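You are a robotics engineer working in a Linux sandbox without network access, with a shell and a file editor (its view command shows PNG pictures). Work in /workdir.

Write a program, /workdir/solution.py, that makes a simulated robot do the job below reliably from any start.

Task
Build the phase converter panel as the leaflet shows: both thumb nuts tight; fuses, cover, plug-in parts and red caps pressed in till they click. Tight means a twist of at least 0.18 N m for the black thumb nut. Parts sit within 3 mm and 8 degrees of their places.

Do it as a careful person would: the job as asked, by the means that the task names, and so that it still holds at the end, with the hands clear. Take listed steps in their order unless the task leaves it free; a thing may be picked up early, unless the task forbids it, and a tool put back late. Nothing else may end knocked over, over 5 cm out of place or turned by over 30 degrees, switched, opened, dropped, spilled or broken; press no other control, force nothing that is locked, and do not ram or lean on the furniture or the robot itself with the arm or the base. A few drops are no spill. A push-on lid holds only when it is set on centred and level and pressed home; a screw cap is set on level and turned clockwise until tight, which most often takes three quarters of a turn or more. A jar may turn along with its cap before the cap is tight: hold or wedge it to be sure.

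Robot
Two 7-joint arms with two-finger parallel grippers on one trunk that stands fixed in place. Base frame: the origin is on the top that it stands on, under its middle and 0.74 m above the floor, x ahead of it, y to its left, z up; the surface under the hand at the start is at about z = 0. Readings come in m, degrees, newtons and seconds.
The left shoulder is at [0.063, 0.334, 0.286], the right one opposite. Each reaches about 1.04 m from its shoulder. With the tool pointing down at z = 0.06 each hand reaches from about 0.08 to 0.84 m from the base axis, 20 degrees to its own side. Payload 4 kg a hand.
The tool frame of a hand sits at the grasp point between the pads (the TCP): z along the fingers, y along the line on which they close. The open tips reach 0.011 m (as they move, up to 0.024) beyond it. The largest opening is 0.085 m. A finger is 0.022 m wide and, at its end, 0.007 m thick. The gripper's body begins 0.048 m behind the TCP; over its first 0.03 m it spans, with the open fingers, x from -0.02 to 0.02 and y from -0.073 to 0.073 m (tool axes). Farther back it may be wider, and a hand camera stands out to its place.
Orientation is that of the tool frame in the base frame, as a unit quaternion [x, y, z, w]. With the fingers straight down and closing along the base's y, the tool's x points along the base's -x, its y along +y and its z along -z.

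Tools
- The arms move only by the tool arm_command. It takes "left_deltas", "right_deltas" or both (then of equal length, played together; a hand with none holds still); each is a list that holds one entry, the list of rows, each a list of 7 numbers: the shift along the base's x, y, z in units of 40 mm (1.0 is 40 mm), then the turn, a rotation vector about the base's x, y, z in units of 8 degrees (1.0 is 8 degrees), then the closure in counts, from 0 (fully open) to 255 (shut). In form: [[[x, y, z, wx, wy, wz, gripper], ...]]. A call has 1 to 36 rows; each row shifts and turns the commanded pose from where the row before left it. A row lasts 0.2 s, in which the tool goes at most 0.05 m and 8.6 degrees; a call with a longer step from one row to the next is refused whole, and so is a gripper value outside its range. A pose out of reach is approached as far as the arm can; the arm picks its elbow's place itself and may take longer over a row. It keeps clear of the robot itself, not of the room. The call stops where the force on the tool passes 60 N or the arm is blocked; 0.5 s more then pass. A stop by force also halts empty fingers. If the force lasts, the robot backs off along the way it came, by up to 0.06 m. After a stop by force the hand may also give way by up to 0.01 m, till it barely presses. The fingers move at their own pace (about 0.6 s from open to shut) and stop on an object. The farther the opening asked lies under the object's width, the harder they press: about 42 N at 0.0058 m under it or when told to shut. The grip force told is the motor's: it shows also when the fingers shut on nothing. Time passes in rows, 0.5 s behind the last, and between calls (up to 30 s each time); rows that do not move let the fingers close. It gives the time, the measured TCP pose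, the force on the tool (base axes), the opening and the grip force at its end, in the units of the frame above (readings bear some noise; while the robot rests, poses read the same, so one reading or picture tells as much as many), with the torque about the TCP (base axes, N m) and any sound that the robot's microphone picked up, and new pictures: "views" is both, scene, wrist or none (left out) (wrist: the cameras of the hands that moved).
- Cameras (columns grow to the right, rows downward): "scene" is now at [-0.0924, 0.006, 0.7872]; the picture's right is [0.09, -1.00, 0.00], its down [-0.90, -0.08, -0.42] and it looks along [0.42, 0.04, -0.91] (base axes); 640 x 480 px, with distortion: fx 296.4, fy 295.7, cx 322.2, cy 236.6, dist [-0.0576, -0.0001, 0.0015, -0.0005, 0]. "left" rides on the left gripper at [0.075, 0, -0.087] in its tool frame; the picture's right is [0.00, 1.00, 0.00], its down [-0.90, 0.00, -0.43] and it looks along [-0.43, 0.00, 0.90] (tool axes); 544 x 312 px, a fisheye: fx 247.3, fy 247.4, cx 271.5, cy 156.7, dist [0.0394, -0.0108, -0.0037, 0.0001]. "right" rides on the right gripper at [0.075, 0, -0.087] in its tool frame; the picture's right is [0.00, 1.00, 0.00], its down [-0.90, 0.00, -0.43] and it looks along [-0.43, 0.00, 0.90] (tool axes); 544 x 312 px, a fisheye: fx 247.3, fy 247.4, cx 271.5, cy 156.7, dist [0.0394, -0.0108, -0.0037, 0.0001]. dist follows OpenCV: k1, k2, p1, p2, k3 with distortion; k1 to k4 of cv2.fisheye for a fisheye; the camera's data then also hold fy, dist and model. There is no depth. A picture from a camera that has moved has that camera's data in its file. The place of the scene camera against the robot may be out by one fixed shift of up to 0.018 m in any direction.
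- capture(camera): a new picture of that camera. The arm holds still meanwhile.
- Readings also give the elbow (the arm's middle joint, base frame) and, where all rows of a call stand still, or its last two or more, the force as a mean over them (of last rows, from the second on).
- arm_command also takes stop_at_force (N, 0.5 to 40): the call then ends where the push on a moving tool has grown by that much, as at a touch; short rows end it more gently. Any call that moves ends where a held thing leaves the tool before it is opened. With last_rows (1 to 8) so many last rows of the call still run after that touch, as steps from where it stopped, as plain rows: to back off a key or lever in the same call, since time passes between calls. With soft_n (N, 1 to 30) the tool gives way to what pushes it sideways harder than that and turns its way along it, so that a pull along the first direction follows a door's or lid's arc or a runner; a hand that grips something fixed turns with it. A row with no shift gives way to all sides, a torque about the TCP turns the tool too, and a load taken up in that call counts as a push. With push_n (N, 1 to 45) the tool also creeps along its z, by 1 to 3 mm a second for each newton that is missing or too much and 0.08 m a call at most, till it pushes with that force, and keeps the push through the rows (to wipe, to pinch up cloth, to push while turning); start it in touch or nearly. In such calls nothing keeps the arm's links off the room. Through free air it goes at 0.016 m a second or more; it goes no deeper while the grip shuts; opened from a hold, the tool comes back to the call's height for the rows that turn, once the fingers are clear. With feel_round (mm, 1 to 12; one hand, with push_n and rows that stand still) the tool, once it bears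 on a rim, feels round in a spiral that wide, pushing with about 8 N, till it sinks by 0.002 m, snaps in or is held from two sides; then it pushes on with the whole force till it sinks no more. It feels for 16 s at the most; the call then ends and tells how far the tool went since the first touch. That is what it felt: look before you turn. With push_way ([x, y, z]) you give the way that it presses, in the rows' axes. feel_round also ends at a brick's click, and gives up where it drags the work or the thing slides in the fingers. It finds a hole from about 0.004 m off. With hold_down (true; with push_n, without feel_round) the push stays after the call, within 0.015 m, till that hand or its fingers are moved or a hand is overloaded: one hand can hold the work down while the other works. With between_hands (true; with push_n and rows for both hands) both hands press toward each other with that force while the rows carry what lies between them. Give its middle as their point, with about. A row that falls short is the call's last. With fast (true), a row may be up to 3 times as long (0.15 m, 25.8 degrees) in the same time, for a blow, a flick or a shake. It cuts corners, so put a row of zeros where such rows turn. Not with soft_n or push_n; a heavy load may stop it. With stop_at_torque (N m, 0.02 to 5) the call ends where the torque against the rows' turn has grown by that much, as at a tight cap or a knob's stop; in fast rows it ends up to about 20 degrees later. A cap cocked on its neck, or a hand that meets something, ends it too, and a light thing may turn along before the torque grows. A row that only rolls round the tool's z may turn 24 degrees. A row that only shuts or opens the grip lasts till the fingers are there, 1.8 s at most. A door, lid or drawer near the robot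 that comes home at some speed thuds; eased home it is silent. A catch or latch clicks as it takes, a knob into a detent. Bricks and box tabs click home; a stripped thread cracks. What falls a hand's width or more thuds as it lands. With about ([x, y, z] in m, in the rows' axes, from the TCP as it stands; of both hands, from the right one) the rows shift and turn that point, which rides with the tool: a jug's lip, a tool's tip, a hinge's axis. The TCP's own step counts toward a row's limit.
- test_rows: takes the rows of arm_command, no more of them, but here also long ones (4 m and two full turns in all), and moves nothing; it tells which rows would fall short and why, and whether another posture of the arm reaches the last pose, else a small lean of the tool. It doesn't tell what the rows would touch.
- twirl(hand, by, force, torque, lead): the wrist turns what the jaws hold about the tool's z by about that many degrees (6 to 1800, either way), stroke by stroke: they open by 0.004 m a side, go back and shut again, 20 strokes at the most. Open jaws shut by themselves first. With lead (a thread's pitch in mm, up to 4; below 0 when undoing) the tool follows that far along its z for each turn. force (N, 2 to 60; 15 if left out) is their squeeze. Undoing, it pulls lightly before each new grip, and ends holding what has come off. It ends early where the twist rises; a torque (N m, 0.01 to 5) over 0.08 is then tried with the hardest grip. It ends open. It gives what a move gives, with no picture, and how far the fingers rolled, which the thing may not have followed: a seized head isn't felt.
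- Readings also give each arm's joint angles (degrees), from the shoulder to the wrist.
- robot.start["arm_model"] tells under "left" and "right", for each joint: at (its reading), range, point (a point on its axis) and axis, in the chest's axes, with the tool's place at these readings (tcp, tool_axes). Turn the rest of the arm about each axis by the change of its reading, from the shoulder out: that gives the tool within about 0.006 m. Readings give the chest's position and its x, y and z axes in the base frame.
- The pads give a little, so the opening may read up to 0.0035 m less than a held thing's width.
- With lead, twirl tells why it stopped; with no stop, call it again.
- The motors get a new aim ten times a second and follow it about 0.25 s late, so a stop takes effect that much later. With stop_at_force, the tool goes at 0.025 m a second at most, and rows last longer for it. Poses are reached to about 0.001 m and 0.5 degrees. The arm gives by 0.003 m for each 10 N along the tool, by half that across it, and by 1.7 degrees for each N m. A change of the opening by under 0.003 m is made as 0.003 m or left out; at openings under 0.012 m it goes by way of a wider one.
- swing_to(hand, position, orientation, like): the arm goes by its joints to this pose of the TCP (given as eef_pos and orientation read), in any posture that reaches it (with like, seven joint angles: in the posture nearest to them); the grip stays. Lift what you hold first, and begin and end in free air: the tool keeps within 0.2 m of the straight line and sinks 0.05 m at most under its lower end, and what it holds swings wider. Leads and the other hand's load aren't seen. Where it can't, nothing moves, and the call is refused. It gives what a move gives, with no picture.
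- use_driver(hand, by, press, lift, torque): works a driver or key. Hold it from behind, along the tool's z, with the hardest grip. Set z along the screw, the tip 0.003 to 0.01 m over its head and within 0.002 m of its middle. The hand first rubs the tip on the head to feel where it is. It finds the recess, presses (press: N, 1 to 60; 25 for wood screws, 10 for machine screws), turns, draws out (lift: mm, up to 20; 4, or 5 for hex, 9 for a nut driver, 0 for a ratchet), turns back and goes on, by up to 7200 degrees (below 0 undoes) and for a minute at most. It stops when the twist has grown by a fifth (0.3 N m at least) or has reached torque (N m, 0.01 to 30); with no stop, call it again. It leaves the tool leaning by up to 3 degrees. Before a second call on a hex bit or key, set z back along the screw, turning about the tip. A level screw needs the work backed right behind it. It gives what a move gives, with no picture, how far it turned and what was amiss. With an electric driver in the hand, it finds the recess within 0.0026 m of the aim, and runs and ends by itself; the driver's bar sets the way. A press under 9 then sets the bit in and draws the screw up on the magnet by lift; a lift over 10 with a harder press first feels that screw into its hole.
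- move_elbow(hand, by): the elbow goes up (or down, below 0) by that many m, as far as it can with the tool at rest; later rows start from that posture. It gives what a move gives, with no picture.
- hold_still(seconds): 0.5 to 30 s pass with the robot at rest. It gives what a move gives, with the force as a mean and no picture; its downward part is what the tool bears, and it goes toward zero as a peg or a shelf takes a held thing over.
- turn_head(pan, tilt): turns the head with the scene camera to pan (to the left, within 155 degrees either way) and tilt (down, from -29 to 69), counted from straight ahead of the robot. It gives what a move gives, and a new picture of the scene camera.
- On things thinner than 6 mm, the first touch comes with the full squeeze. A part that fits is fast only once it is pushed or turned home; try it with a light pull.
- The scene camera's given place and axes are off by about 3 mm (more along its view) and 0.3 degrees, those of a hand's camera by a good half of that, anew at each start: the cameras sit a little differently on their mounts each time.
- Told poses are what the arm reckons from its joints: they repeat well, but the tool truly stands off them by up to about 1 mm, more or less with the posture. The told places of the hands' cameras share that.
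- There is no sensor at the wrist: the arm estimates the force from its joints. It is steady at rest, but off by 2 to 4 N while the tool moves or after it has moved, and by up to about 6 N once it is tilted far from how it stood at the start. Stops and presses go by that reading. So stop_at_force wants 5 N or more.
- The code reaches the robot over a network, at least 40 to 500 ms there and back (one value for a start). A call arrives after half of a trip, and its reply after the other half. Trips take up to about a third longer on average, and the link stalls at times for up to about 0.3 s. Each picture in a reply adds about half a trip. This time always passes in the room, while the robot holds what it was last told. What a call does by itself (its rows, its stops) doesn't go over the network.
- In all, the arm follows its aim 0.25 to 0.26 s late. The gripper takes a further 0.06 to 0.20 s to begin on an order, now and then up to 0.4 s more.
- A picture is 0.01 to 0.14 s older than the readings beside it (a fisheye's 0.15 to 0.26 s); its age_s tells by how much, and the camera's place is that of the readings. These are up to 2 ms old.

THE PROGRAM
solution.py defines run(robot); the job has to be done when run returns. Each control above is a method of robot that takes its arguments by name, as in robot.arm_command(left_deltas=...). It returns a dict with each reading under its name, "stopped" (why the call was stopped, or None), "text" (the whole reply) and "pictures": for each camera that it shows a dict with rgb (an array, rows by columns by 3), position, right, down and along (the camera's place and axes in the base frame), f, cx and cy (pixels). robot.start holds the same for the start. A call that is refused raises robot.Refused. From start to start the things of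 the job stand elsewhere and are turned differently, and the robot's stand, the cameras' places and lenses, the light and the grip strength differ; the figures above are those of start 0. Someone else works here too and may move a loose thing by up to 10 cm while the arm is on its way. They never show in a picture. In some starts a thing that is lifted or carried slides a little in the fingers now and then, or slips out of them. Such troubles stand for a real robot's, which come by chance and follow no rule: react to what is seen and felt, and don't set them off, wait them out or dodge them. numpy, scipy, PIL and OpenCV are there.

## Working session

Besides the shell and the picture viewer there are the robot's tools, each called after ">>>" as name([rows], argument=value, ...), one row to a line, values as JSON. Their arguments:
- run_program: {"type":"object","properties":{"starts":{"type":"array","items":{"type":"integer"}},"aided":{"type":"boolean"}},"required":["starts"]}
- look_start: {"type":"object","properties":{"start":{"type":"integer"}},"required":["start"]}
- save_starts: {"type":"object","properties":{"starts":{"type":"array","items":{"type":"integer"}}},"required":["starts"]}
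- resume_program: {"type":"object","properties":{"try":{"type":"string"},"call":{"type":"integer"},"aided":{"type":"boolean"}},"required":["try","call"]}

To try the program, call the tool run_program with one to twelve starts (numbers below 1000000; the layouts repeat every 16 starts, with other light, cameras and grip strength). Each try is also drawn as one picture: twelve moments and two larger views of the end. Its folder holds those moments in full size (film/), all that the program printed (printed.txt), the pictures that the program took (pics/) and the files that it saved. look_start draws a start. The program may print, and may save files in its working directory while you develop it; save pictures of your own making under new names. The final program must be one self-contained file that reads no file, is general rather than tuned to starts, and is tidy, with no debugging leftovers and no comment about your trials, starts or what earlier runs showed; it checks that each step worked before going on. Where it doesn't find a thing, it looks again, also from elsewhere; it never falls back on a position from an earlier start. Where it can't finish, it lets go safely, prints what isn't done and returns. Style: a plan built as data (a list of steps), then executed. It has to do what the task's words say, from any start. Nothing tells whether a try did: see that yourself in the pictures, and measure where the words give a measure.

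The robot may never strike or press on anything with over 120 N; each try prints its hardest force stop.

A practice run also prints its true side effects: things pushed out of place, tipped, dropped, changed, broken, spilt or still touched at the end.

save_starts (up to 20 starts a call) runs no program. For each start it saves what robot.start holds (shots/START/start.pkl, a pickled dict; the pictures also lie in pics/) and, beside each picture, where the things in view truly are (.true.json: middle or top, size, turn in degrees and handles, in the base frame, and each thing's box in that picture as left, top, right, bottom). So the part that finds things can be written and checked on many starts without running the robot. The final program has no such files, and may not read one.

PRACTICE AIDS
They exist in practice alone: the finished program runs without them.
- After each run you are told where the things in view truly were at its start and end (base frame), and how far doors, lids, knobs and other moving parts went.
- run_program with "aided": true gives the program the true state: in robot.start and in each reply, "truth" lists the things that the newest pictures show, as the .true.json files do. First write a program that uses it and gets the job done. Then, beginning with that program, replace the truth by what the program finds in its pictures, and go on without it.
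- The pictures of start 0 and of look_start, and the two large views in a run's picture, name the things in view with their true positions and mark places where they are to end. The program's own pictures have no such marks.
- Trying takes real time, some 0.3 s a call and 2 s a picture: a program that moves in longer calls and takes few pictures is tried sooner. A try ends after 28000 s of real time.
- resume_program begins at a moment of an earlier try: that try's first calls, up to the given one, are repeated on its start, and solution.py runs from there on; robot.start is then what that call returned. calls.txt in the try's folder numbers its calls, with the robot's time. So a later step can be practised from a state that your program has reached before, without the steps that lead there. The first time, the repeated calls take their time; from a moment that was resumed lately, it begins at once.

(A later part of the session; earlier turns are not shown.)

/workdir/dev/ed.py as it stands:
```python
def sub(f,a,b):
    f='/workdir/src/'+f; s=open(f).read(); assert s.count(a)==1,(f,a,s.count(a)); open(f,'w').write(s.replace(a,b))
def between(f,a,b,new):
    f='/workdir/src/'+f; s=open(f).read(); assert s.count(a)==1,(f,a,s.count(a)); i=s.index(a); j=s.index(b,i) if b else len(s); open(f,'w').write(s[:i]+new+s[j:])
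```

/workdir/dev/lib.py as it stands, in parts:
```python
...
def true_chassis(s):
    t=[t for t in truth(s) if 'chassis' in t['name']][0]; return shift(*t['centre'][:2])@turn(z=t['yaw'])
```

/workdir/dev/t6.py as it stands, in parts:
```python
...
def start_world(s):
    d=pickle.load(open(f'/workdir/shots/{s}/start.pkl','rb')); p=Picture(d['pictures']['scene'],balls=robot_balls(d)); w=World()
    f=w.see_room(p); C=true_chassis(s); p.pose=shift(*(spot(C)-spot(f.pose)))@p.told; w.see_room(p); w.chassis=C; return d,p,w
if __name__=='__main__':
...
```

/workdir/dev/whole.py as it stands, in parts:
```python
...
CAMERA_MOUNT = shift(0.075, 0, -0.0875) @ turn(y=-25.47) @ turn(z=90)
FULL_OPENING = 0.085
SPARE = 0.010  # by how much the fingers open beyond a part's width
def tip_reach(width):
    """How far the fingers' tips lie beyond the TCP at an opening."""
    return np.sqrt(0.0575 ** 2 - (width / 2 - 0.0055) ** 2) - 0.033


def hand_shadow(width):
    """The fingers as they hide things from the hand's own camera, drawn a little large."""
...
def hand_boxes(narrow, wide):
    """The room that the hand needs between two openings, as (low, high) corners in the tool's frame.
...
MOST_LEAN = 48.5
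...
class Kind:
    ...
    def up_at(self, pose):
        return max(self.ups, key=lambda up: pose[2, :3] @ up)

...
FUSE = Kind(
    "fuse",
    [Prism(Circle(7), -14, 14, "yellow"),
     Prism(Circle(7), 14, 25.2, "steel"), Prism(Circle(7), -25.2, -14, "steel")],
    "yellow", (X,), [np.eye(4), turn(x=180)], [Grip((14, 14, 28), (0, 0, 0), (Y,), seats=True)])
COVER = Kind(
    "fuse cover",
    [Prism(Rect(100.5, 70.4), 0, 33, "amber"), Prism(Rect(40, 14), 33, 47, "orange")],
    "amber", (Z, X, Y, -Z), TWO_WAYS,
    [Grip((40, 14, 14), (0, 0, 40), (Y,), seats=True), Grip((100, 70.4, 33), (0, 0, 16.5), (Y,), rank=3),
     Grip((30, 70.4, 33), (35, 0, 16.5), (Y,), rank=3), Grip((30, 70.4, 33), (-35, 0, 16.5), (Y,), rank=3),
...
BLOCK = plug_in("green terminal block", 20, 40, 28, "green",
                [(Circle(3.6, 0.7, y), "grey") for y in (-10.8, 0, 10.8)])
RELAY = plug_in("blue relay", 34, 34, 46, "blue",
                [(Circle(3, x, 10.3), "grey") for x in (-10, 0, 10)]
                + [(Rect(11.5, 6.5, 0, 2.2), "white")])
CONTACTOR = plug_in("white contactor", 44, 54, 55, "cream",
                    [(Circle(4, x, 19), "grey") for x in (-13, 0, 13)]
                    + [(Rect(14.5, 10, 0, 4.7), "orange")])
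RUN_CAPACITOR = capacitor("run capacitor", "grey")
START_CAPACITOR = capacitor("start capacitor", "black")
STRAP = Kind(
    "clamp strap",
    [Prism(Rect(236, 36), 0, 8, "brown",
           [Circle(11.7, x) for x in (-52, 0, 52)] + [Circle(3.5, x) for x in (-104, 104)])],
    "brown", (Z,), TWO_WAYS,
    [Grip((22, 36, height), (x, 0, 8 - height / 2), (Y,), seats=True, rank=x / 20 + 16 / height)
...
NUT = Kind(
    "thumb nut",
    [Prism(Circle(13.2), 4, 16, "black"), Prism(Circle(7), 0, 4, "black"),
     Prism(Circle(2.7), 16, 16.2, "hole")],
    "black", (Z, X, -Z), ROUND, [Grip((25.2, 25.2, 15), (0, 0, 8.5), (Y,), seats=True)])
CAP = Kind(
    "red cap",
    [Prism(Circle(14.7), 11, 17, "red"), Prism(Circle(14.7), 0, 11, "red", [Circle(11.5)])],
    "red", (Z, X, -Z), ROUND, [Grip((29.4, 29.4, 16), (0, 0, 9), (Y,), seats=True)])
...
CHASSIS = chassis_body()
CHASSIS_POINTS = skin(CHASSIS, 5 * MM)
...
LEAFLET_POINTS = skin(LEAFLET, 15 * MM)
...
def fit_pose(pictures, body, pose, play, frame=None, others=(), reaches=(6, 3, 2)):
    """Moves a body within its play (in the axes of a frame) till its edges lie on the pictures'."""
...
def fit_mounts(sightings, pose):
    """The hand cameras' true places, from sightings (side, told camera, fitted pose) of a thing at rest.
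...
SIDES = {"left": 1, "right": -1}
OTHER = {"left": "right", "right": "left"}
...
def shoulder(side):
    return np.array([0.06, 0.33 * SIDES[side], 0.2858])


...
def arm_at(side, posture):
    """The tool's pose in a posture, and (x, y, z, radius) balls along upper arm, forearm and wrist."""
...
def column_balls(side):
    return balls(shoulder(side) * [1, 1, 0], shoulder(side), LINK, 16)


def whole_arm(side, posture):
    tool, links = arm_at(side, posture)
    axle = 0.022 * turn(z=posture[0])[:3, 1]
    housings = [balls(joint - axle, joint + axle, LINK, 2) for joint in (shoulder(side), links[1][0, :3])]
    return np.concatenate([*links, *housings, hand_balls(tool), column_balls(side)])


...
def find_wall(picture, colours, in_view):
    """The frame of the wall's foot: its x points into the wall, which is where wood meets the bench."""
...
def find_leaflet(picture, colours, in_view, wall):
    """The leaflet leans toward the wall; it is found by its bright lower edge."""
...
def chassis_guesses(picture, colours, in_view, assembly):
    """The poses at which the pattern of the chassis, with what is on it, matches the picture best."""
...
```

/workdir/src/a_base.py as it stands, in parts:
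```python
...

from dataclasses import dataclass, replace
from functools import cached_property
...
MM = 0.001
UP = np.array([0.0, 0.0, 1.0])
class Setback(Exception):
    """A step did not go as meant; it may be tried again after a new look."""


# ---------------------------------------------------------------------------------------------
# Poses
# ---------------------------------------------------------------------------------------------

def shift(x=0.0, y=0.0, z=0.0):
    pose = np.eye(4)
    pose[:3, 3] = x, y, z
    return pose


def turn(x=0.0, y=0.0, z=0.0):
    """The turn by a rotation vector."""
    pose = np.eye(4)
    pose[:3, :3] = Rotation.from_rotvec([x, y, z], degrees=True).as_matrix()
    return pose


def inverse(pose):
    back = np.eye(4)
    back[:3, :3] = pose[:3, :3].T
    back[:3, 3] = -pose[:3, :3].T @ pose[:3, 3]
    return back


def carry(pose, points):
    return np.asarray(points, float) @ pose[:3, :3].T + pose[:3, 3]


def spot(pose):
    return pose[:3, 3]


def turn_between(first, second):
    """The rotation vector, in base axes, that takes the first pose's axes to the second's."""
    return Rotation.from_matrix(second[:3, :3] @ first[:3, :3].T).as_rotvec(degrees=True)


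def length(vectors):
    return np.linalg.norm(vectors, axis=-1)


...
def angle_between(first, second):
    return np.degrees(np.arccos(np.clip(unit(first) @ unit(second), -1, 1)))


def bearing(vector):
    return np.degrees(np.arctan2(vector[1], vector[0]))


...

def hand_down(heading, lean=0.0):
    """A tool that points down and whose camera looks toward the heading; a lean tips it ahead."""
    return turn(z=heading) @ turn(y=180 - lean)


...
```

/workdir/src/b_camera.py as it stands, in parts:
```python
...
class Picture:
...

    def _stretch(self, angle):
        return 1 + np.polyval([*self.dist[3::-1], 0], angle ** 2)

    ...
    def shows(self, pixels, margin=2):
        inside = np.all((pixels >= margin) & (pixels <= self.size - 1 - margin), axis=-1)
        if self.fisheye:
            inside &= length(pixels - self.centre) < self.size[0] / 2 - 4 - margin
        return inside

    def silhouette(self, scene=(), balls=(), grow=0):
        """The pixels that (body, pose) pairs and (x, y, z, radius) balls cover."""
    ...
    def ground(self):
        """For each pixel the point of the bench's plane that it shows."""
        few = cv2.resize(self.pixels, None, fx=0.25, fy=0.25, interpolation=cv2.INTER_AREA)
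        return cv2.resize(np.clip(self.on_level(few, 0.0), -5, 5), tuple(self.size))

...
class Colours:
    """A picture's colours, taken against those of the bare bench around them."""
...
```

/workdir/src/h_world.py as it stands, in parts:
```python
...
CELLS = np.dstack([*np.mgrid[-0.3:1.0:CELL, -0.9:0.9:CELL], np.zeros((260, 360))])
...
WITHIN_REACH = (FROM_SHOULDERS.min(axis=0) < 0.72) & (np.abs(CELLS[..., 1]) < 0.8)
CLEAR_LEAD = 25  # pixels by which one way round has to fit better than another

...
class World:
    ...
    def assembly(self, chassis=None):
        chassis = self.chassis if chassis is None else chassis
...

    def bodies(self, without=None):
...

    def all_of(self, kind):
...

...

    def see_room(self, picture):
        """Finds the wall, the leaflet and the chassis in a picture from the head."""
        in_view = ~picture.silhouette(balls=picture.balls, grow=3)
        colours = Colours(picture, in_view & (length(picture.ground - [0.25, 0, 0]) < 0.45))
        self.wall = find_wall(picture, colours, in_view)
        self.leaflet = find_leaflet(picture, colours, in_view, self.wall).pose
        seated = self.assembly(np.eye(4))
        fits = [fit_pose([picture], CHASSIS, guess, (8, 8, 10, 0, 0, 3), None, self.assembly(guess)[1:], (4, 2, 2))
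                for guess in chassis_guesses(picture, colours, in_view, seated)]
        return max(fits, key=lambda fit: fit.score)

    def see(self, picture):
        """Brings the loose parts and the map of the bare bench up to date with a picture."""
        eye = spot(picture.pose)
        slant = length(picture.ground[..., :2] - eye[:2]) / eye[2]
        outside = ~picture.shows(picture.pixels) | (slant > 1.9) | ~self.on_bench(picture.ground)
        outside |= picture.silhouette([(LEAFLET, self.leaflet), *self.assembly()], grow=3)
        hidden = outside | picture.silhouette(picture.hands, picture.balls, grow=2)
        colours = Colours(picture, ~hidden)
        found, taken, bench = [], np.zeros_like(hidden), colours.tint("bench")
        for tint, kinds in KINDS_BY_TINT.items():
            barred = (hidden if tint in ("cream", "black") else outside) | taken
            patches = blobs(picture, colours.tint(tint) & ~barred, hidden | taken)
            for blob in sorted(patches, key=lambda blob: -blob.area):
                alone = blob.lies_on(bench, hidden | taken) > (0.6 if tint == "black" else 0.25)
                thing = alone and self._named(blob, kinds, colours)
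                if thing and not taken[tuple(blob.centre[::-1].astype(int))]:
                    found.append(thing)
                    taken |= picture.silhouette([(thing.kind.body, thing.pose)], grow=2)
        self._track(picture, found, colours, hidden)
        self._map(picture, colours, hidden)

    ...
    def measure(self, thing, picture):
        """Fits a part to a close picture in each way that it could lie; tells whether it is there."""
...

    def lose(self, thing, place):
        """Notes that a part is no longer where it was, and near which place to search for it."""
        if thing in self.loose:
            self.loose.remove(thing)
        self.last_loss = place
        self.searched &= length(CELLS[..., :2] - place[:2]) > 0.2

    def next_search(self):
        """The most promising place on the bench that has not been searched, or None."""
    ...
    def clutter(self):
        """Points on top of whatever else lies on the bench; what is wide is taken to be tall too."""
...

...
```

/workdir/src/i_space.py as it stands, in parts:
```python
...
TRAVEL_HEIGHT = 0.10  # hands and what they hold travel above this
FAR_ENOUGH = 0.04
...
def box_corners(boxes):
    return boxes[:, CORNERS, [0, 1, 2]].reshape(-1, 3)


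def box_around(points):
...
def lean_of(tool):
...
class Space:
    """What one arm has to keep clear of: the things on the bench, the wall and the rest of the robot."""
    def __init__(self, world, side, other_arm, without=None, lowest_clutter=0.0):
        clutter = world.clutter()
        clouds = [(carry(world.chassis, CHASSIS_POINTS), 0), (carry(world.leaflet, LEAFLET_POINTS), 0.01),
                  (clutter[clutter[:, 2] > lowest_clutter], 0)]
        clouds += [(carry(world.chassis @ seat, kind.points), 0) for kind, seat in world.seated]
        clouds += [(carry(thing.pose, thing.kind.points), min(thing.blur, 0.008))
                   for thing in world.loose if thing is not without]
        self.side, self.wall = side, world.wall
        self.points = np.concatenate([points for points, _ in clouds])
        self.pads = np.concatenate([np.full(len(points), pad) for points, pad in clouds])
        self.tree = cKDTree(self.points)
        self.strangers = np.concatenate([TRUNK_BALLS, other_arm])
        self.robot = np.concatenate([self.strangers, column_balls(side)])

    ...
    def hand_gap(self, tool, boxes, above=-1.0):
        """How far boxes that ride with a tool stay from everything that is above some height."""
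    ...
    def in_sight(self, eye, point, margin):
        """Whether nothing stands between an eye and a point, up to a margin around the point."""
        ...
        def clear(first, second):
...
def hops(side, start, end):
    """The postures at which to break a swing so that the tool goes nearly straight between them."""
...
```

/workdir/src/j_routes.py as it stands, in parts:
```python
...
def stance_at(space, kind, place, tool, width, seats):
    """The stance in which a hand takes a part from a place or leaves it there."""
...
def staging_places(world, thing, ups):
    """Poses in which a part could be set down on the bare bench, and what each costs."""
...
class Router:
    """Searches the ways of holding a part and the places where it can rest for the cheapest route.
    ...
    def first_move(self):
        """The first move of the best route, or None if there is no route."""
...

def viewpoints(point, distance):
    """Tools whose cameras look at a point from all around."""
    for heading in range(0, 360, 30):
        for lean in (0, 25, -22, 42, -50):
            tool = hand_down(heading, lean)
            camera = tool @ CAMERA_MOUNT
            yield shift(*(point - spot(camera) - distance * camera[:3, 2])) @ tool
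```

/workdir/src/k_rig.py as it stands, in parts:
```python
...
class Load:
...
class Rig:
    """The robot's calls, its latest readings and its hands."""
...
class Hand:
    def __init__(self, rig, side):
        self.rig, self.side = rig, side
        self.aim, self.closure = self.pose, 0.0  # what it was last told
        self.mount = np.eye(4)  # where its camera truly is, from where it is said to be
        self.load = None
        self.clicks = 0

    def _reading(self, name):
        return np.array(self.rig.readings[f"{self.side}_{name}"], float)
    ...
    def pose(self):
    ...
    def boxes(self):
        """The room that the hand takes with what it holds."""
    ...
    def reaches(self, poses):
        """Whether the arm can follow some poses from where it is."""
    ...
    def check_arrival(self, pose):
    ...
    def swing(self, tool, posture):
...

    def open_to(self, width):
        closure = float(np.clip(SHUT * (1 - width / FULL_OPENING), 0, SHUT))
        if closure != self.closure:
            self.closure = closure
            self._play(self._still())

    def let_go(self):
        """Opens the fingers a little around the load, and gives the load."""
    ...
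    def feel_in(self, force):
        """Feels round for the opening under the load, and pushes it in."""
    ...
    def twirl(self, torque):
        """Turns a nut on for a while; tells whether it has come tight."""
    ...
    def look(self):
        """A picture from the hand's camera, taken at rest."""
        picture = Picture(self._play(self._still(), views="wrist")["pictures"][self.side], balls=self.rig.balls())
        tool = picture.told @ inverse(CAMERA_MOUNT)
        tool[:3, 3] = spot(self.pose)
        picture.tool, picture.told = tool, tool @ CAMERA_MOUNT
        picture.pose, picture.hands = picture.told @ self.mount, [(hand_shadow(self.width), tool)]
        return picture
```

```bash
cd /workdir/dev; python - <<'E'
from ed import *
f='h_world.py'
between(f,"    def see_room(","    def see(self",'''    def see_room(self, picture):
        """Finds the wall and the leaflet in a picture from the head."""
        in_view = ~picture.silhouette(balls=picture.balls, grow=3)
        colours = Colours(picture, in_view & (length(picture.ground - [0.25, 0, 0]) < 0.45))
        self.wall = find_wall(picture, colours, in_view)
        self.leaflet = find_leaflet(picture, colours, in_view, self.wall).pose

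    def fit_chassis(self, picture, play):
        """Fits the chassis where it was; if it isn't there, wherever its pattern shows."""
        def fitted(pose, play, reaches):
            return fit_pose([picture], CHASSIS, pose, play, None, self.assembly(pose)[1:], reaches)

        fits = [] if self.chassis is None else [fitted(self.chassis, play, (5, 3, 2))]
        if not fits or fits[0].score < CHASSIS_FIT:
            in_view = ~picture.silhouette(picture.hands, picture.balls, grow=3)
            colours = Colours(picture, in_view & (length(picture.ground - [0.25, 0, 0]) < 0.45))
            fits += [fitted(guess, (8, 8, *play[2:5], 3), (10, 5, 3, 2) if picture.fisheye else (4, 2, 2))
                     for guess in chassis_guesses(picture, colours, in_view, self.assembly(np.eye(4)))]
        best = max(fits, key=lambda fit: fit.evidence)
        return best if best.score >= CHASSIS_FIT and best.weight > 40 else None

''')
sub(f,"CLEAR_LEAD =","CHASSIS_FIT = 0.48  # the score from which the chassis counts as found\nCLEAR_LEAD =")
sub('a_base.py',"def hand_down(",'''def levelled(pose):
    """The pose of a thing that stands on the bench, without the errors in its height and tilt."""
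    return shift(*spot(pose)[:2]) @ turn(z=bearing(pose[:3, 0]))


def hand_down(''')
between('j_routes.py',"def viewpoints(",None,'''def viewpoints(point, distance):
    """Tools above the travel height whose cameras look at a point from all around."""
    corners = box_corners(hand_boxes(FULL_OPENING, FULL_OPENING))
    for heading in range(0, 360, 30):
        for lean in (0, 20, 33, -22, -50):
            tool = hand_down(heading, lean)
            along = (tool @ CAMERA_MOUNT)[:3, 2]
            tool = shift(*(point - spot(tool @ CAMERA_MOUNT) - distance * along)) @ tool
            too_low = max(0, TRAVEL_HEIGHT - carry(tool, corners)[:, 2].min())
            yield shift(*along * too_low / along[2]) @ tool


''')
f='k_rig.py'
sub(f,"""        self.load = None
        self.clicks = 0
""","""        self.load = None
        self.gate = None  # while it is down among the things: the pose from which it went down
        self.clicks = 0
""")
sub(f,"""    def open_to(self""",'''    def rise(self):
        """Goes back up the way that it came down."""
        if self.gate is not None:
            lift = np.clip(self.gate[2, 3] - self.aim[2, 3], 0, 0.025)
            self.move(shift(z=lift) @ self.aim, self.gate)
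            self.gate = None

    def open_to(self''')
sub(f,"""        picture.pose, picture.hands = picture.told @ self.mount, [(hand_shadow(self.width), tool)]
""","""        picture.pose, picture.hands = picture.told @ self.mount, [(hand_shadow(self.width), tool)]
""")
sub('t6.py',"f=w.see_room(p); C=true_chassis(s)","f=w.fit_chassis(p,(8,8,10,0,0,3)); C=true_chassis(s)") if 0 else None
s=open('t6.py').read().replace("f=w.see_room(p); C=true_chassis(s)","f=w.fit_chassis(p,(8,8,10,0,0,3)); C=true_chassis(s)"); open('t6.py','w').write(s)
E
cat > ../src/l_scout.py <<'E'
# ---------------------------------------------------------------------------------------------
# Getting about and finding the parts.  One arm works at a time; the other waits out to its side.
# ---------------------------------------------------------------------------------------------

HEAD_VIEWS = (0, 62), (35, 55), (-35, 55)


def close_to(first, second, distance, angle):
    return length(spot(first) - spot(second)) < distance and length(turn_between(first, second)) < angle


class Scout:
    def __init__(self, robot):
        self.rig, self.world = Rig(robot), World()
        self.hands = self.rig.hands
        self.parks = {}
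        self.head_error = np.eye(4)
        self.blocked = []  # (side, tool) that turned out not to work
        self.poised = None  # (side, thing) while a hand is where it has just measured a thing

    def space(self, side, without=None, lowest_clutter=0.0):
        """What an arm has to keep clear of once the other is parked."""
        other = self.parks[OTHER[side]]
        return Space(self.world, side, whole_arm(other.side, other.posture), without, lowest_clutter)

    def is_parked(self, side):
        return close_to(self.hands[side].pose, self.parks[side].way[0], 0.02, 10)

    def is_blocked(self, side, tool):
        return any(side == other and close_to(tool, pose, 0.015, 12) for other, pose in self.blocked)

    def travel(self, stance):
        """Swings an arm to the first pose of a stance."""
        hand, other = self.hands[stance.side], self.hands[OTHER[stance.side]]
        self.poised = None
        try:
            space = Space(self.world, hand.side, whole_arm(other.side, other.posture))
            path = space.path(hand.posture, stance.posture, hand.boxes())
            if path is None:
                raise Setback(f"the {hand.side} arm has no free way")
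            stops = [stop for leg in zip([hand.posture, *path], path) for stop in hops(hand.side, *leg)]
            for stop in stops[:-1]:
                hand.swing(arm_at(hand.side, stop)[0], stop)
            hand.swing(stance.way[0], stance.posture)
            hand.check_arrival(stance.way[0])
        except Slip:
            raise
        except Setback:
            self.blocked.append((stance.side, stance.way[-1]))
            raise

    def park(self, side):
        if not self.is_parked(side):
            self.travel(self.parks[side])

    def go_to(self, stance):
        self.park(OTHER[stance.side])
        self.travel(stance)

    def choose_parks(self):
        for side, sign in SIDES.items():
            space = Space(self.world, side, column_balls(OTHER[side]))
            tools = [shift(*shoulder(side)[:2], 0.36) @ turn(z=sign * azimuth) @ shift(0.42) @ hand_down(-90 * sign)
                     for azimuth in (80, 100, 60, 120, 40)]
            stances = [space.stance([tool], hand_boxes(0, FULL_OPENING), roomy=FAR_ENOUGH) for tool in tools]
            self.parks[side] = min(filter(None, stances), key=lambda stance: round(stance.cost))

    def best_view(self, point, facing=UP, sides=SIDES, distance=0.24, margin=0.06):
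        """A stance from which a hand's camera sees a point, if possible from the way that it faces."""
        choices = []
        for tool in viewpoints(point, distance):
            toward = spot(tool @ CAMERA_MOUNT) - point
            cost = angle_between(toward, facing) / 12 + lean_of(tool) / 25 + 20 * length(toward)
            choices += [(cost + 2 * self.is_parked(side), side, tool) for side in sides]
        spaces, best = {side: self.space(side) for side in sides}, None
        for cost, side, tool in sorted(choices, key=lambda choice: choice[0]):
            if best and cost >= best.cost:
                break
            if spaces[side].in_sight(spot(tool @ CAMERA_MOUNT), point, margin) and not self.is_blocked(side, tool):
                stance = spaces[side].stance([tool], hand_boxes(0, FULL_OPENING), roomy=0.03)
                if stance:
                    stance.cost += cost + np.abs(stance.posture - self.hands[side].posture).max() / 150
                    best = stance if not best or stance.cost < best.cost else best
        return best

    def view(self, point, *how, **more):
        """Sends an empty hand to look at a point, and gives that hand."""
        stance = self.best_view(point, *how, **more)
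        if stance is None:
            raise Setback("no hand can get a view of the place")
        self.go_to(stance)
        self.hands[stance.side].open_to(FULL_OPENING)
        return self.hands[stance.side]

    def look_from_head(self, pan, tilt):
        picture = self.rig.look_from_head(pan, tilt)
        picture.pose = self.head_error @ picture.told
        return picture

    def overlook(self):
        """Finds the chassis from the head; gives the picture and the pose as that shows it."""
        for pan, tilt in HEAD_VIEWS:
            picture = self.look_from_head(pan, tilt)
            fit = self.world.fit_chassis(picture, (8, 8, 10, 0, 0, 3))
            if fit:
                self.world.chassis = levelled(fit.pose)
                return picture, fit.pose
        raise Setback("the chassis is not to be seen")

    def get_ready(self):
        """Finds the bench's layout, and how the cameras truly sit."""
        self.world.see_room(self.look_from_head(*HEAD_VIEWS[0]))
        self.choose_parks()
        for side in sorted(SIDES, key=lambda side: -SIDES[side] * self.hands[side].pose[1, 3]):
            self.park(side)
        overview, seen = self.overlook()
        self.world.see_room(overview)
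        pictures = self.calibrate()
        error = spot(self.world.chassis) - spot(seen)
        if length(error) < 0.035:
            self.head_error = shift(*error) @ self.head_error
        overview = overview.from_place(self.head_error @ overview.told)
        self.world.see_room(overview)
        for picture in overview, *pictures:
            self.world.see(picture)

    def calibrate(self):
        """Each hand looks at the chassis from three sides; gives the pictures."""
        sightings, pictures = [], []
        for side in sorted(SIDES, key=lambda side: SIDES[side] * self.world.chassis[1, 3]):
            for heading in (20, 140, 260):
                with suppress(Setback):
                    facing = carry(turn(z=heading), [0.45, 0, 1])
                    hand = self.view(spot(self.world.chassis) + 0.04 * Z, facing, [side], 0.28, 0.09)
                    picture = hand.look()
                    fit = self.world.fit_chassis(picture, (6, 6, 4, 1, 1, 2))
                    pictures.append((hand, picture))
                    if fit:
                        self.world.chassis = levelled(fit.pose)
                        sightings.append((side, picture.told, inverse(picture.pose @ inverse(picture.told)) @ fit.pose))
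        if len(sightings) < 2:
            raise Setback("the hands' cameras did not see the chassis")
        mounts, self.world.chassis, disagreement = fit_mounts(sightings, self.world.chassis)
        if disagreement > 2.5:
            raise Setback("the views of the chassis disagree")
        for side, mount in mounts.items():
            self.hands[side].mount = mount
        return [picture.from_place(picture.told @ hand.mount) for hand, picture in pictures]

    def look_around(self, place):
        self.world.searched |= length(CELLS[..., :2] - place[:2]) < 0.05
        self.world.see(self.view(place * [1, 1, 0], distance=0.3).look())

    def find(self, kind):
        """The parts of a kind that are known, the likeliest first; searches the bench if there is none."""
        world = self.world
        for sweep in range(3):
            while not world.all_of(kind) and (place := world.next_search()) is not None:
                with suppress(Setback):
                    self.look_around(place)
            if not world.all_of(kind):
                for side in SIDES:
                    self.park(side)
                world.mistakes.clear()
                world.see(self.look_from_head(*HEAD_VIEWS[sweep]))
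                world.searched[:] = False
            if world.all_of(kind):
                return sorted(world.all_of(kind), key=lambda thing: (
                    thing.misses, not thing.pictures, length(thing.middle - spot(world.chassis))))
        raise Unfinished(f"the {kind.name} is not to be found")

    def examine(self, hand, thing):
        """Measures a part from where a hand is."""
        picture = hand.look()
        self.world.see(picture)
        if thing not in self.world.loose:
            return
        if self.world.measure(thing, picture):
            self.poised, thing.misses = (hand.side, thing), 0
            return
        thing.misses, thing.blur = thing.misses + 1, 0.01
        if thing.misses > 2:
            self.world.mistakes.append((thing.kind, thing.middle))
            self.world.lose(thing, thing.middle)

    def inspect(self, thing):
        """Looks at a part from a new side: where its label may be, if it has one."""
        seen_from = [spot(picture.pose) - thing.middle for picture in thing.pictures]
        faces = [face for face in thing.doubts
                 if face[2] > -0.5 and all(angle_between(face, way) > 62 for way in seen_from)]
        if thing.doubts and thing.pictures and (not faces or len(thing.pictures) > 3):
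            thing.doubts = []
            return
        facing = faces[0] + 0.8 * Z if faces else carry(turn(z=130 * thing.misses), [0.4, 0, 1])
        self.examine(self.view(thing.middle, facing, margin=thing.kind.radius + 0.012), thing)


E
cat > ../src/m_builder.py <<'E'
# ---------------------------------------------------------------------------------------------
# Taking the parts and setting them in
# ---------------------------------------------------------------------------------------------

MOST_ROUNDS, MOST_SETBACKS = 70, 12
MOST_PUSH = 46  # newtons
TIGHT = 0.25  # newton metres


@dataclass
class Step:
    words: str
    kind: Kind
    seat: np.ndarray  # the part's pose on the chassis
    meets: float  # how far above its seat the part first bears on something when it is well aimed
    fasten: callable


class Builder(Scout):
    def carry_out(self, step):
        setbacks = 0
        self.blocked.clear()
        for _ in range(MOST_ROUNDS):
            try:
                self.recover()
                if self.advance(step):
                    return
            except Setback as setback:
                print(f"Trying again: {setback}.")
                if isinstance(setback, Slip):
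                    self.world.lose(setback.thing, setback.place)
                    self.fallen.append(setback.place)
                setbacks += 1
                if setbacks == MOST_SETBACKS:
                    raise Unfinished(str(setback)) from setback
        raise Unfinished(f"no way was found with the {step.kind.name}")

    def recover(self):
        """Gets the hands up and empty, and looks where something fell."""
        for hand in self.hands.values():
            hand.rise()
            if hand.load:
                self.put_down(hand)
        while self.fallen:
            self.look_around(self.fallen.pop())

    def advance(self, step):
        """Makes the next look or move that a step needs; tells whether the step is done."""
        things = self.find(step.kind)
        for thing in things:
            if thing.doubts or thing.misses:
                self.inspect(thing)
                return False
            move = self.next_move(thing, self.world.chassis @ step.seat)
            if move:
                break
            if not thing.pictures:
                self.inspect(thing)
                return False
        else:
            thing, move = self.clearing_move(things[0])
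        hand = self.hands[move.take.side]
        if not self.is_poised(thing, move.take):
            self.go_to(move.take)
            hand.open_to(FULL_OPENING)
            self.examine(hand, thing)
            return False
        self.take(hand, thing, move)
        if move.seats:
            self.install(hand, step, inverse(self.world.chassis) @ move.place)
        else:
            self.put_down(hand, move.place)
        return move.seats

    def is_near(self, stance):
        hand = self.hands[stance.side]
        return close_to(hand.pose, stance.way[0], 0.04, 20) and np.abs(hand.posture - stance.posture).max() < 40

    def is_poised(self, thing, stance):
        return self.poised == (stance.side, thing) and self.is_near(stance)

    def next_move(self, thing, seat):
        """The first move that brings a part to its seat or, with no seat, out of the way."""
        def surcharge(side, tool, at_hand):
            if not at_hand:
                return np.inf if self.is_blocked(side, tool) else 0
            turning = length(turn_between(self.hands[side].pose, tool))
            return self.is_parked(side) + (3 * (turning > 12) if self.poised == (side, thing) else 3) + turning / 400

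        staging = staging_places(self.world, thing, thing.kind.ups)
        for lowest_clutter in (0.0, 0.03):
            spaces = {side: self.space(side, thing, lowest_clutter) for side in SIDES}
            move = Router(spaces, thing, staging, seat, surcharge).first_move()
            if move:
                return move
        return None

    def clearing_move(self, thing):
        """A neighbour that may be in the way of a part, and the move that takes it away."""
        near = cKDTree(carry(thing.pose, thing.kind.points))
        gaps = {other: near.query(carry(other.pose, other.kind.points))[0].min()
                for other in self.world.loose if other is not thing}
        for other in sorted(gaps, key=gaps.get):
            move = gaps[other] < 0.06 and self.next_move(other, None)
            if move:
                return other, move
        self.blocked.clear()
        thing.pictures.clear()
        raise Setback(f"no hand can get at the {thing.kind.name}")

    def go_down(self, hand, way, force):
        """Follows a way down till something is touched; tells whether that happened."""
        if not hand.reaches(way):
            self.blocked.append((hand.side, way[-1]))
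            raise Setback(f"the {hand.side} arm cannot follow the way down")
        hand.move(way[0])
        hand.gate, self.poised = way[0], None
        return bool(hand.move(*way[1:], stop_at_force=force))

    def take(self, hand, thing, move):
        width, tool = move.hold.width, move.take.way[-1]
        hand.open_to(width + SPARE)
        if self.go_down(hand, move.take.way, 10) and length(spot(hand.pose) - spot(tool)) > 2.5 * MM:
            self.blocked.append((hand.side, tool))
            thing.blur = 0.01
            raise Setback(f"the fingers met something on their way to the {thing.kind.name}")
        held = shift(z=spot(inverse(hand.pose) @ tool)[2]) @ move.held
        hand.open_to(0)
        if abs(hand.width - width + MM) > 3.5 * MM:
            hand.open_to(width + SPARE)
            thing.misses, thing.blur = thing.misses + 1, 0.01
            raise Setback(f"the fingers did not close on the {thing.kind.name} as they should")
        self.world.loose.remove(thing)
        hand.load = Load(thing, width, held)
        hand.rise()

    def look_past_load(self, hand):
        """Sees how the load sits in the fingers; gives the picture with the load marked as in the way."""
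        picture, load = hand.look(), hand.load
        load.held = self.world.in_hand(load.thing.kind, load.held, picture)
        picture.hands.append((load.thing.kind.body, picture.tool @ load.held))
        return picture

    def put_down(self, hand, place=None):
        """Sets the load down on the bare bench: in the given pose if that can be done."""
        load, looked = hand.load, False
        for _ in range(6):
            place, stance = self.place_for(hand, place)
            if looked and self.is_near(stance):
                break
            self.go_to(stance)
            self.world.see(self.look_past_load(hand))
            looked = True
        else:
            raise Setback(f"there is no place for the {load.thing.kind.name}")
        self.go_down(hand, [*stance.way[:-1], shift(z=-1.5 * MM) @ stance.way[-1]], 7)
        thing = hand.let_go().thing
        thing.pose, thing.blur, thing.pictures = place, 4 * MM, []
        self.world.loose.append(thing)
        hand.rise()

    def place_for(self, hand, wish):
        """A pose in which a hand can leave its load, and the stance for that."""
        load, kind = hand.load, hand.load.thing.kind
        places, costs = staging_places(self.world, load.thing, kind.ups)
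        choices = [(cost, place @ spin) for place, cost in zip(places, costs) for spin in kind.turns]
        choices = [(cost + lean_of(place @ inverse(load.held)) / 25, place) for cost, place in choices]
        if wish is not None:
            choices.append((-1, wish))
        space = self.space(hand.side)
        for _, place in sorted(choices, key=lambda choice: choice[0]):
            tool = place @ inverse(load.held)
            if lean_of(tool) < MOST_LEAN + 8 and abs(tool[2, 1]) < 0.2 and not self.is_blocked(hand.side, tool):
                stance = stance_at(space, kind, place, tool, load.width, False)
                block = box_around(kind.points) + [[2 * MM], [-2 * MM]]
                if stance and (stance.cost < 3 or place is wish) and space.hand_gap(place, block) > 6 * MM:
                    return place, stance
        raise Setback(f"there is no place for the {kind.name}")

    def line_up(self, hand, seat):
        """Brings the load over its seat and takes aim by a look from there; gives the way down."""
        load, looked = hand.load, False
        for _ in range(5):
            place = self.world.chassis @ seat
            tool = place @ inverse(load.held)
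            stance = stance_at(self.space(hand.side), load.thing.kind, place, tool, load.width, True)
            if lean_of(tool) > 10 or stance is None:
                raise Setback(f"the {load.thing.kind.name} cannot be set in as it is held")
            if looked and close_to(hand.pose, stance.way[0], 0.015, 12):
                return stance.way
            self.go_to(stance)
            picture = self.look_past_load(hand)
            fit = self.world.fit_chassis(picture, (2, 2, 0, 0, 0, 0.7))
            looked = fit is not None
            if looked:
                self.world.chassis = fit.pose
                self.world.see(picture)
            else:
                self.overlook()
        raise Setback("the chassis does not show where it should be")

    def install(self, hand, step, seat):
        way = self.line_up(hand, seat)
        tool, clicks, rest = way[-1], hand.clicks, hand.force
        self.go_down(hand, [way[0], shift(z=0.03) @ tool, shift(z=-4 * MM) @ tool], 8)
        for feel in (True, False):
            if hand.pose[2, 3] - tool[2, 3] < step.meets + 2.5 * MM or hand.clicks > clicks:
                break
            if not feel:
                raise Setback(f"the {step.kind.name} does not go into its place")
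            hand.feel_in(12)
        thing = hand.load.thing
        fast = step.fasten(hand, tool, self.world.chassis @ seat, thing.kind, clicks, rest)
        hand.rise()
        picture = hand.look()
        if not (fast and self.world.shows_seated(step.kind, seat, picture)):
            thing.pose, thing.blur, thing.pictures = self.world.chassis @ seat, 5 * MM, []
            self.world.loose.append(thing)
            raise Setback(f"the {step.kind.name} is not fast in its place")
        self.world.seated.append((step.kind, seat))
        self.world.see(picture)

    def withdraw(self):
        """Leaves nothing in the hands, and takes them clear of the work."""
        for _ in range(3):
            with suppress(Setback):
                self.fallen.clear()
                self.recover()
                for side in SIDES:
                    self.park(side)
                return


def push(hand, lowest, clicks, rest):
    """Pushes down in short steps till a click is heard; tells whether it was."""
    while hand.clicks == clicks and (hand.force - rest)[2] < MOST_PUSH and hand.pose[2, 3] > lowest:
        if hand.move(shift(z=-2.5 * MM) @ hand.aim) or hand.aim[2, 3] < lowest - 0.03:
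            break
    return hand.clicks > clicks


def press_till_click(hand, tool, place, kind, clicks, rest):
    """Presses the load home; should it slide in the fingers, their tips press on its top."""
    clicked = push(hand, tool[2, 3] - 2.5 * MM, clicks, rest)
    hand.let_go()
    if not clicked:
        top = carry(place, kind.points)[:, 2].max() + tip_reach(0)
        tool = shift(*carry(place, kind.middle)[:2], top) @ hand_down(bearing(-tool[:3, 0]))
        hand.move(shift(z=0.03) @ hand.aim, shift(z=0.022) @ tool)
        hand.open_to(0)
        hand.move(shift(z=-3 * MM) @ tool, stop_at_force=8)
        clicked = push(hand, top - 3 * MM, clicks, rest)
    return clicked


def leave_standing(hand, tool, *_):
    down = hand.pose[2, 3] - tool[2, 3] < 2.5 * MM
    hand.let_go()
    return down


def screw_tight(hand, tool, *_):
    """Runs the nut down its stud; it is tight only if it has come all the way down."""
    hand.move(shift(z=-1.5 * MM) @ hand.aim)
    tight = any(hand.twirl(TIGHT) for _ in range(6))
    hand.gate = shift(z=0.045) @ hand.aim
    return tight and hand.pose[2, 3] - tool[2, 3] < 3 * MM


E
cat > ../src/n_plan.py <<'E'
# ---------------------------------------------------------------------------------------------
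# The job, in the leaflet's order.  Seats are given in mm on the chassis.
# ---------------------------------------------------------------------------------------------

def seat_at(x, y, z):
    return shift(x * MM, y * MM, z * MM)


LYING = turn(z=90) @ turn(y=-90)

PLAN = [
    Step("press in the first fuse", FUSE, seat_at(12, -40, 50) @ LYING, 7 * MM, press_till_click),
    Step("press in the second fuse", FUSE, seat_at(44, -40, 50) @ LYING, 7 * MM, press_till_click),
    Step("press in the third fuse", FUSE, seat_at(76, -40, 50) @ LYING, 7 * MM, press_till_click),
    Step("press on the fuse cover", COVER, seat_at(44, -40, 30), 5 * MM, press_till_click),
    Step("plug in the terminal block", BLOCK, seat_at(125, -40, 33), 5 * MM, press_till_click),
    Step("plug in the relay", RELAY, seat_at(-48, -40, 33), 5 * MM, press_till_click),
    Step("plug in the contactor", CONTACTOR, seat_at(-112, -40, 33), 5 * MM, press_till_click),
    Step("stand the first run capacitor in its ring", RUN_CAPACITOR, seat_at(-52, 46, 30), 0, leave_standing),
    Step("stand the start capacitor in its ring", START_CAPACITOR, seat_at(0, 46, 30), 0, leave_standing),
    Step("stand the second run capacitor in its ring", RUN_CAPACITOR, seat_at(52, 46, 30), 0, leave_standing),
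    Step("lay the strap over the capacitors", STRAP, seat_at(0, 46, 96), 0, leave_standing),
    Step("screw the first thumb nut tight", NUT, seat_at(-104, 46, 104), 6 * MM, screw_tight),
    Step("screw the second thumb nut tight", NUT, seat_at(104, 46, 104), 6 * MM, screw_tight),
    Step("press on the first red cap", CAP, seat_at(-52, 46, 105.5), 10 * MM, press_till_click),
    Step("press on the second red cap", CAP, seat_at(0, 46, 105.5), 10 * MM, press_till_click),
    Step("press on the third red cap", CAP, seat_at(52, 46, 105.5), 10 * MM, press_till_click),
]


def run(robot):
    builder, left = Builder(robot), list(PLAN)
    try:
        builder.start()
        while left:
            builder.carry_out(left[0])
            print(f"Done: {left.pop(0).words}.")
    except Unfinished as reason:
        print(f"Stopped, because {reason}. Not done: {'; '.join(step.words for step in left)}.")
    builder.withdraw()
E
python - <<'E'
from ed import *
sub('a_base.py',"from dataclasses","from contextlib import suppress\nfrom copy import copy\nfrom dataclasses")
sub('a_base.py',"""after a new look.\"\"\"
""","""after a new look.\"\"\"


class Unfinished(Exception):
    \"\"\"The job cannot be taken any further.\"\"\"
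""")
sub('b_camera.py',"""    def _stretch(self""",'''    def from_place(self, pose):
        """The same picture, with its camera's place put right."""
        picture = copy(self)
        picture.pose = pose
        vars(picture).pop("ground", None)
        return picture

    def _stretch(self''')
sub('l_scout.py',"""        self.poised = None  # (side""","""        self.fallen = []  # places at which something fell and that have not been looked at since
        self.poised = None  # (side""")
sub('l_scout.py',"""    def get_ready(self):""",'''    def start(self):
        for _ in range(3):
            try:
                return self.get_ready()
            except Setback as setback:
                print(f"Trying again: {setback}.")
        raise Unfinished("the chassis could not be measured")

    def get_ready(self):''')
sub('i_space.py',"""        clouds = [(carry(world.chassis, CHASSIS_POINTS), 0), (carry(world.leaflet, LEAFLET_POINTS), 0.01),
                  (clutter[clutter[:, 2] > lowest_clutter], 0)]
""","""        clouds = [(carry(world.leaflet, LEAFLET_POINTS), 0.01), (clutter[clutter[:, 2] > lowest_clutter], 0)]
        clouds += [] if world.chassis is None else [(carry(world.chassis, CHASSIS_POINTS), 0)]
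""")
sub('h_world.py',"    def lose(self",'''    def in_hand(self, kind, held, picture):
        """How a part sits in the fingers now; they let it slide and turn only between their pads."""
        frame = picture.tool @ shift(*carry(held, kind.middle))
        fit = fit_pose([picture], kind.body, picture.tool @ held, (2, 0.3, 2, 0.5, 4, 0.5), frame, self.bodies())
        return inverse(picture.tool) @ fit.pose if fit.score > 0.4 else held

    def shows_seated(self, kind, seat, picture):
        fit = fit_pose([picture], kind.body, self.chassis @ seat, (1, 1, 1, 1, 1, 1), None, self.bodies(), (4, 2))
        return fit.score > 0.2

    def lose(self''')
E
cat > dbg.py <<'E'


# ---- development wrapper ----
import pickle, time as _time, traceback, builtins
_KN={k.name:k for k in (FUSE,COVER,BLOCK,RELAY,CONTACTOR,RUN_CAPACITOR,START_CAPACITOR,STRAP,NUT,CAP)}
_B=[None]; _snaps=[]; _log=open('log.txt','w'); _n=[0]; _fits=[]; _t0=_time.time()
def _r(v,k=1): return np.round(v,k).tolist()
def _say(*a):
    print(f'[{_n[0]}|{_B[0].rig.readings["time"]:.0f}]' if _B[0] else '',*a,file=_log,flush=True)
def _wrap(owner,name,after=None,before=None):
    f=owner[name] if isinstance(owner,dict) else getattr(owner,name)
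    def g(*a,**k):
        m=before(*a,**k) if before else None
        r=f(*a,**k)
        if after: after(r,m,*a,**k)
        return r
    if isinstance(owner,dict): owner[name]=g
    else: setattr(owner,name,g)
def _pd(a,b): return f'd{_r((spot(b)-spot(a))/MM)} r{_r(turn_between(a,b))}'
def _ps(k,P): return f'{k.name[:9]} {_r(carry(P,k.middle)/MM,0)} up{k.up_at(P).astype(int).tolist()} z{bearing(P[:3,2]):.0f}'
def _called(r,m,s,name,**k):
    _n[0]+=1
    if r.get('stopped') or r.get('heard') or 'fall short' in r['text']: _say('   !',name,r.get('stopped'),r.get('heard'),r['text'][r['text'].find('would fall short'):][:200] if 'would fall short' in r['text'] else '')
_wrap(Rig,'call',_called)
def _snap(p,m,h,*a):
    w=_B[0].world; ld=getattr(h,'load',None)
    _snaps.append(dict(n=_n[0],side=getattr(h,'side','scene'),pose=p.pose,told=p.told,tool=getattr(p,'tool',None),width=getattr(h,'width',None),balls=p.balls,load=ld and (ld.thing.kind.name,ld.held),wall=w.wall,leaflet=w.leaflet,chassis=w.chassis,seated=[(k.name,s) for k,s in w.seated],loose=[(t.kind.name,t.pose,t.blur) for t in w.loose],ground=cv2.imencode('.png',w.ground.astype(np.uint8))[1],truth=_B[0].rig.readings.get('truth'),postures={s:x.posture for s,x in _B[0].hands.items()}))
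_wrap(Hand,'look',_snap); _wrap(Scout,'look_from_head',_snap)
_wrap(globals(),'fit_pose',lambda r,m,*a,**k:_fits.append(r))
_wrap(globals(),'fit_mounts',lambda r,m,S,P:_say('mounts',len(S),[(_r(spot(M)/MM),_r(turn_between(np.eye(4),M),2)) for M in r[0].values()],_r(spot(r[1])/MM),round(bearing(r[1][:3,0]),2),round(r[2],2)))
_wrap(World,'fit_chassis',lambda r,m,w,p,play:_say('  chassis',f'{r.score:.2f}/{r.weight:.0f}' if r else [round(f.score,2) for f in _fits[-5:]],_pd(w.chassis,r.pose) if r and w.chassis is not None else ''))
def _seen(r,m,w,p):
    ch=['-'+_ps(t.kind,t.pose) for t in m if t not in w.loose]+['+'+_ps(t.kind,t.pose) for t in w.loose if t not in m]+['~'+_ps(t.kind,t.pose) for t in w.loose if t in m and length(t.middle-m[t])>.008]
    if ch: _say('  see',' | '.join(ch))
_wrap(World,'see',_seen,lambda w,p:{t:t.middle for t in w.loose})
def _near(k,x):
    T=[t for t in _B[0].rig.readings.get('truth') or [] if length(np.array(t['centre'])-x)<.04]
    return [(t['name'][:12],_r((np.array(t['centre'])-x)/MM,0),t['tilt']) for t in T]
_wrap(World,'measure',lambda r,m,w,t,p,*a:_say('  measure',r,_ps(t.kind,t.pose),'moved',_r((t.middle-m[0])/MM),'best %.2f/%.0f of %d'%(*max(((f.score,f.weight) for f in _fits[m[1]:]),key=lambda s:s[1]*(s[0]-.4),default=(0,0)),len(_fits)-m[1]),'doubts',len(t.doubts),_near(t.kind,t.middle)),lambda w,t,p,*a:(t.middle,len(_fits)))
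_wrap(World,'in_hand',lambda r,m,w,k,held,p:_say('  in hand %.2f/%.0f'%(_fits[-1].score,_fits[-1].weight),_pd(held@shift(*k.middle),inverse(p.tool)@_fits[-1].pose@shift(*k.middle))))
_wrap(World,'shows_seated',lambda r,m,w,k,seat,p:_say('  seated',r,'%.2f/%.0f'%(_fits[-1].score,_fits[-1].weight),_pd(w.chassis@seat,_fits[-1].pose)))
_wrap(Scout,'travel',None,lambda s,st:_say(' travel',st.side,_r(spot(st.way[0])/MM,0),'lean',round(lean_of(st.way[0])),'q',_r(st.posture,0),'cost',round(st.cost,1)))
_wrap(Builder,'next_move',lambda r,m,s,t,seat:_say(' plan',t.kind.name[:9],r and (r.take.side,round(lean_of(r.take.way[-1])),round(r.take.cost,1),'seat' if r.seats else _ps(t.kind,r.place)),'%.1fs'%(_time.time()-m)),lambda *a:_time.time())
_wrap(Builder,'go_down',lambda r,m,s,h,way,f:_say('  down',r,_pd(way[-1],h.pose),'F',_r(h.force)))
_wrap(Builder,'take',lambda r,m,s,h,t,mv:_say('  took',round(h.width/MM,1),round(mv.hold.width/MM,1)))
_wrap(Hand,'feel_in',lambda r,m,h,f:_say('  FEEL',_pd(m,h.pose),h.rig.readings['text'][-250:]),lambda h,f:h.pose)
_wrap(Hand,'twirl',lambda r,m,h,f:_say('  twirl',r,_pd(m,h.pose),h.rig.readings.get('fingers rolled'),_r(h.posture,0)),lambda h,f:h.pose)
_wrap(globals(),'push',lambda r,m,h,lowest,c,rest:_say('  push',r,'over lowest',round((h.pose[2,3]-lowest)/MM,1),'aim',round((h.aim[2,3]-h.pose[2,3])/MM,1),'F',_r(h.force-rest)))
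_wrap(Scout,'look_around',None,lambda s,p:_say(' search',_r(p/MM,0)))
_wrap(Builder,'carry_out',None,lambda s,st:_say('==',st.words,'%.0fs'%(_time.time()-_t0)))
_init=Scout.__init__
def _i(s,robot): _init(s,robot); _B[0]=s
Scout.__init__=_i
_short=[]
def print(*a,**k):
    if 'file' in k: return builtins.print(*a,**k)
    _say('##',*a)
    if not a[0].startswith('Done'): _short.append(f'[{_n[0]}] '+a[0][:110])
_run=run
def run(robot):
    try: _run(robot)
    except Exception: _say(traceback.format_exc()); _short.append(traceback.format_exc()[-600:])
    pickle.dump(_snaps,open('snaps.pkl','wb'))
    builtins.print(f'seated {len(_B[0].world.seated)}, {len(_snaps)} pictures, {_time.time()-_t0:.0f}s real, cpu {_time.process_time():.0f}s',*_short,sep='\n')
E
cd ..; ./mk.sh dev/dbg.py; cd dev; python -c "from lib import *"
```

```text
(no output)
```

>>> run_program(starts=[3], aided=true)

```text
start 3: the program ran to its end; ended at 2008 s after 663 calls; force stops 0; side effects: sundial leaflet was pushed out of place; picture: runs/016_start3/film.png
truly, at the start (base frame, m): panel chassis middle [0.298, 0.017, 0.056], turned -91.0 degrees; run capacitor middle [0.102, 0.187, 0.044], turned 75.0 degrees; start capacitor middle [0.488, 0.156, 0.044], turned 160.0 degrees; run capacitor middle [0.489, 0.288, 0.044], turned -146.0 degrees; brown clamp strap middle [0.292, 0.355, 0.016], turned -80.0 degrees; red terminal cap middle [0.441, 0.005, 0.009], turned 12.0 degrees; red terminal cap middle [0.147, 0.112, 0.009], turned -31.0 degrees; red terminal cap middle [0.449, 0.455, 0.009], turned -180.0 degrees; black thumb nut middle [0.507, -0.342, 0.008], turned -116.0 degrees; black thumb nut middle [0.506, -0.001, 0.008], turned -115.0 degrees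; white contactor middle [0.376, -0.197, 0.022], turned -63.0 degrees; blue start relay middle [0.174, -0.237, 0.017], turned 95.0 degrees; green terminal block middle [0.423, -0.314, 0.01], turned -119.0 degrees; cartridge fuse middle [0.481, -0.104, 0.007], turned 124.0 degrees; cartridge fuse middle [0.559, -0.251, 0.007], turned 166.0 degrees; cartridge fuse middle [0.357, -0.314, 0.007], turned -6.0 degrees
truly, at the end (base frame, m): panel chassis middle [0.298, 0.017, 0.056], turned -91.0 degrees; run capacitor middle [0.102, 0.187, 0.044], turned 75.0 degrees; start capacitor middle [0.488, 0.156, 0.044], turned 160.0 degrees; run capacitor middle [0.489, 0.288, 0.044], turned -146.0 degrees; brown clamp strap middle [0.292, 0.355, 0.016], turned -80.0 degrees; red terminal cap middle [0.441, 0.005, 0.009], turned 12.0 degrees; red terminal cap middle [0.147, 0.112, 0.009], turned -31.0 degrees; red terminal cap middle [0.449, 0.455, 0.009], turned -180.0 degrees; black thumb nut middle [0.507, -0.342, 0.008], turned -116.0 degrees; black thumb nut middle [0.506, -0.001, 0.008], turned -115.0 degrees; white contactor middle [0.465, -0.095, 0.022], turned -173.0 degrees; blue start relay middle [0.259, 0.066, 0.056], turned -90.0 degrees; green terminal block middle [0.256, -0.107, 0.047], turned -91.0 degrees; orange fuse cover middle [0.257, -0.026, 0.054], turned 89.0 degrees; brass thumb nut middle [0.195, -0.769, 0.007], turned 90.0 degrees; brass thumb nut middle [0.195, -0.713, 0.007], turned 90.0 degrees
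seated 6, 167 pictures, 1795s real, cpu 395s
[60] Trying again: the fingers did not close on the fuse as they should.
[329] Trying again: the fuse cover is not fast in its place.
[403] Trying again: the left arm has no free way.
[660] Stopped, because no way was found with the white contactor. Not done: plug in the contactor; stand the first r
```

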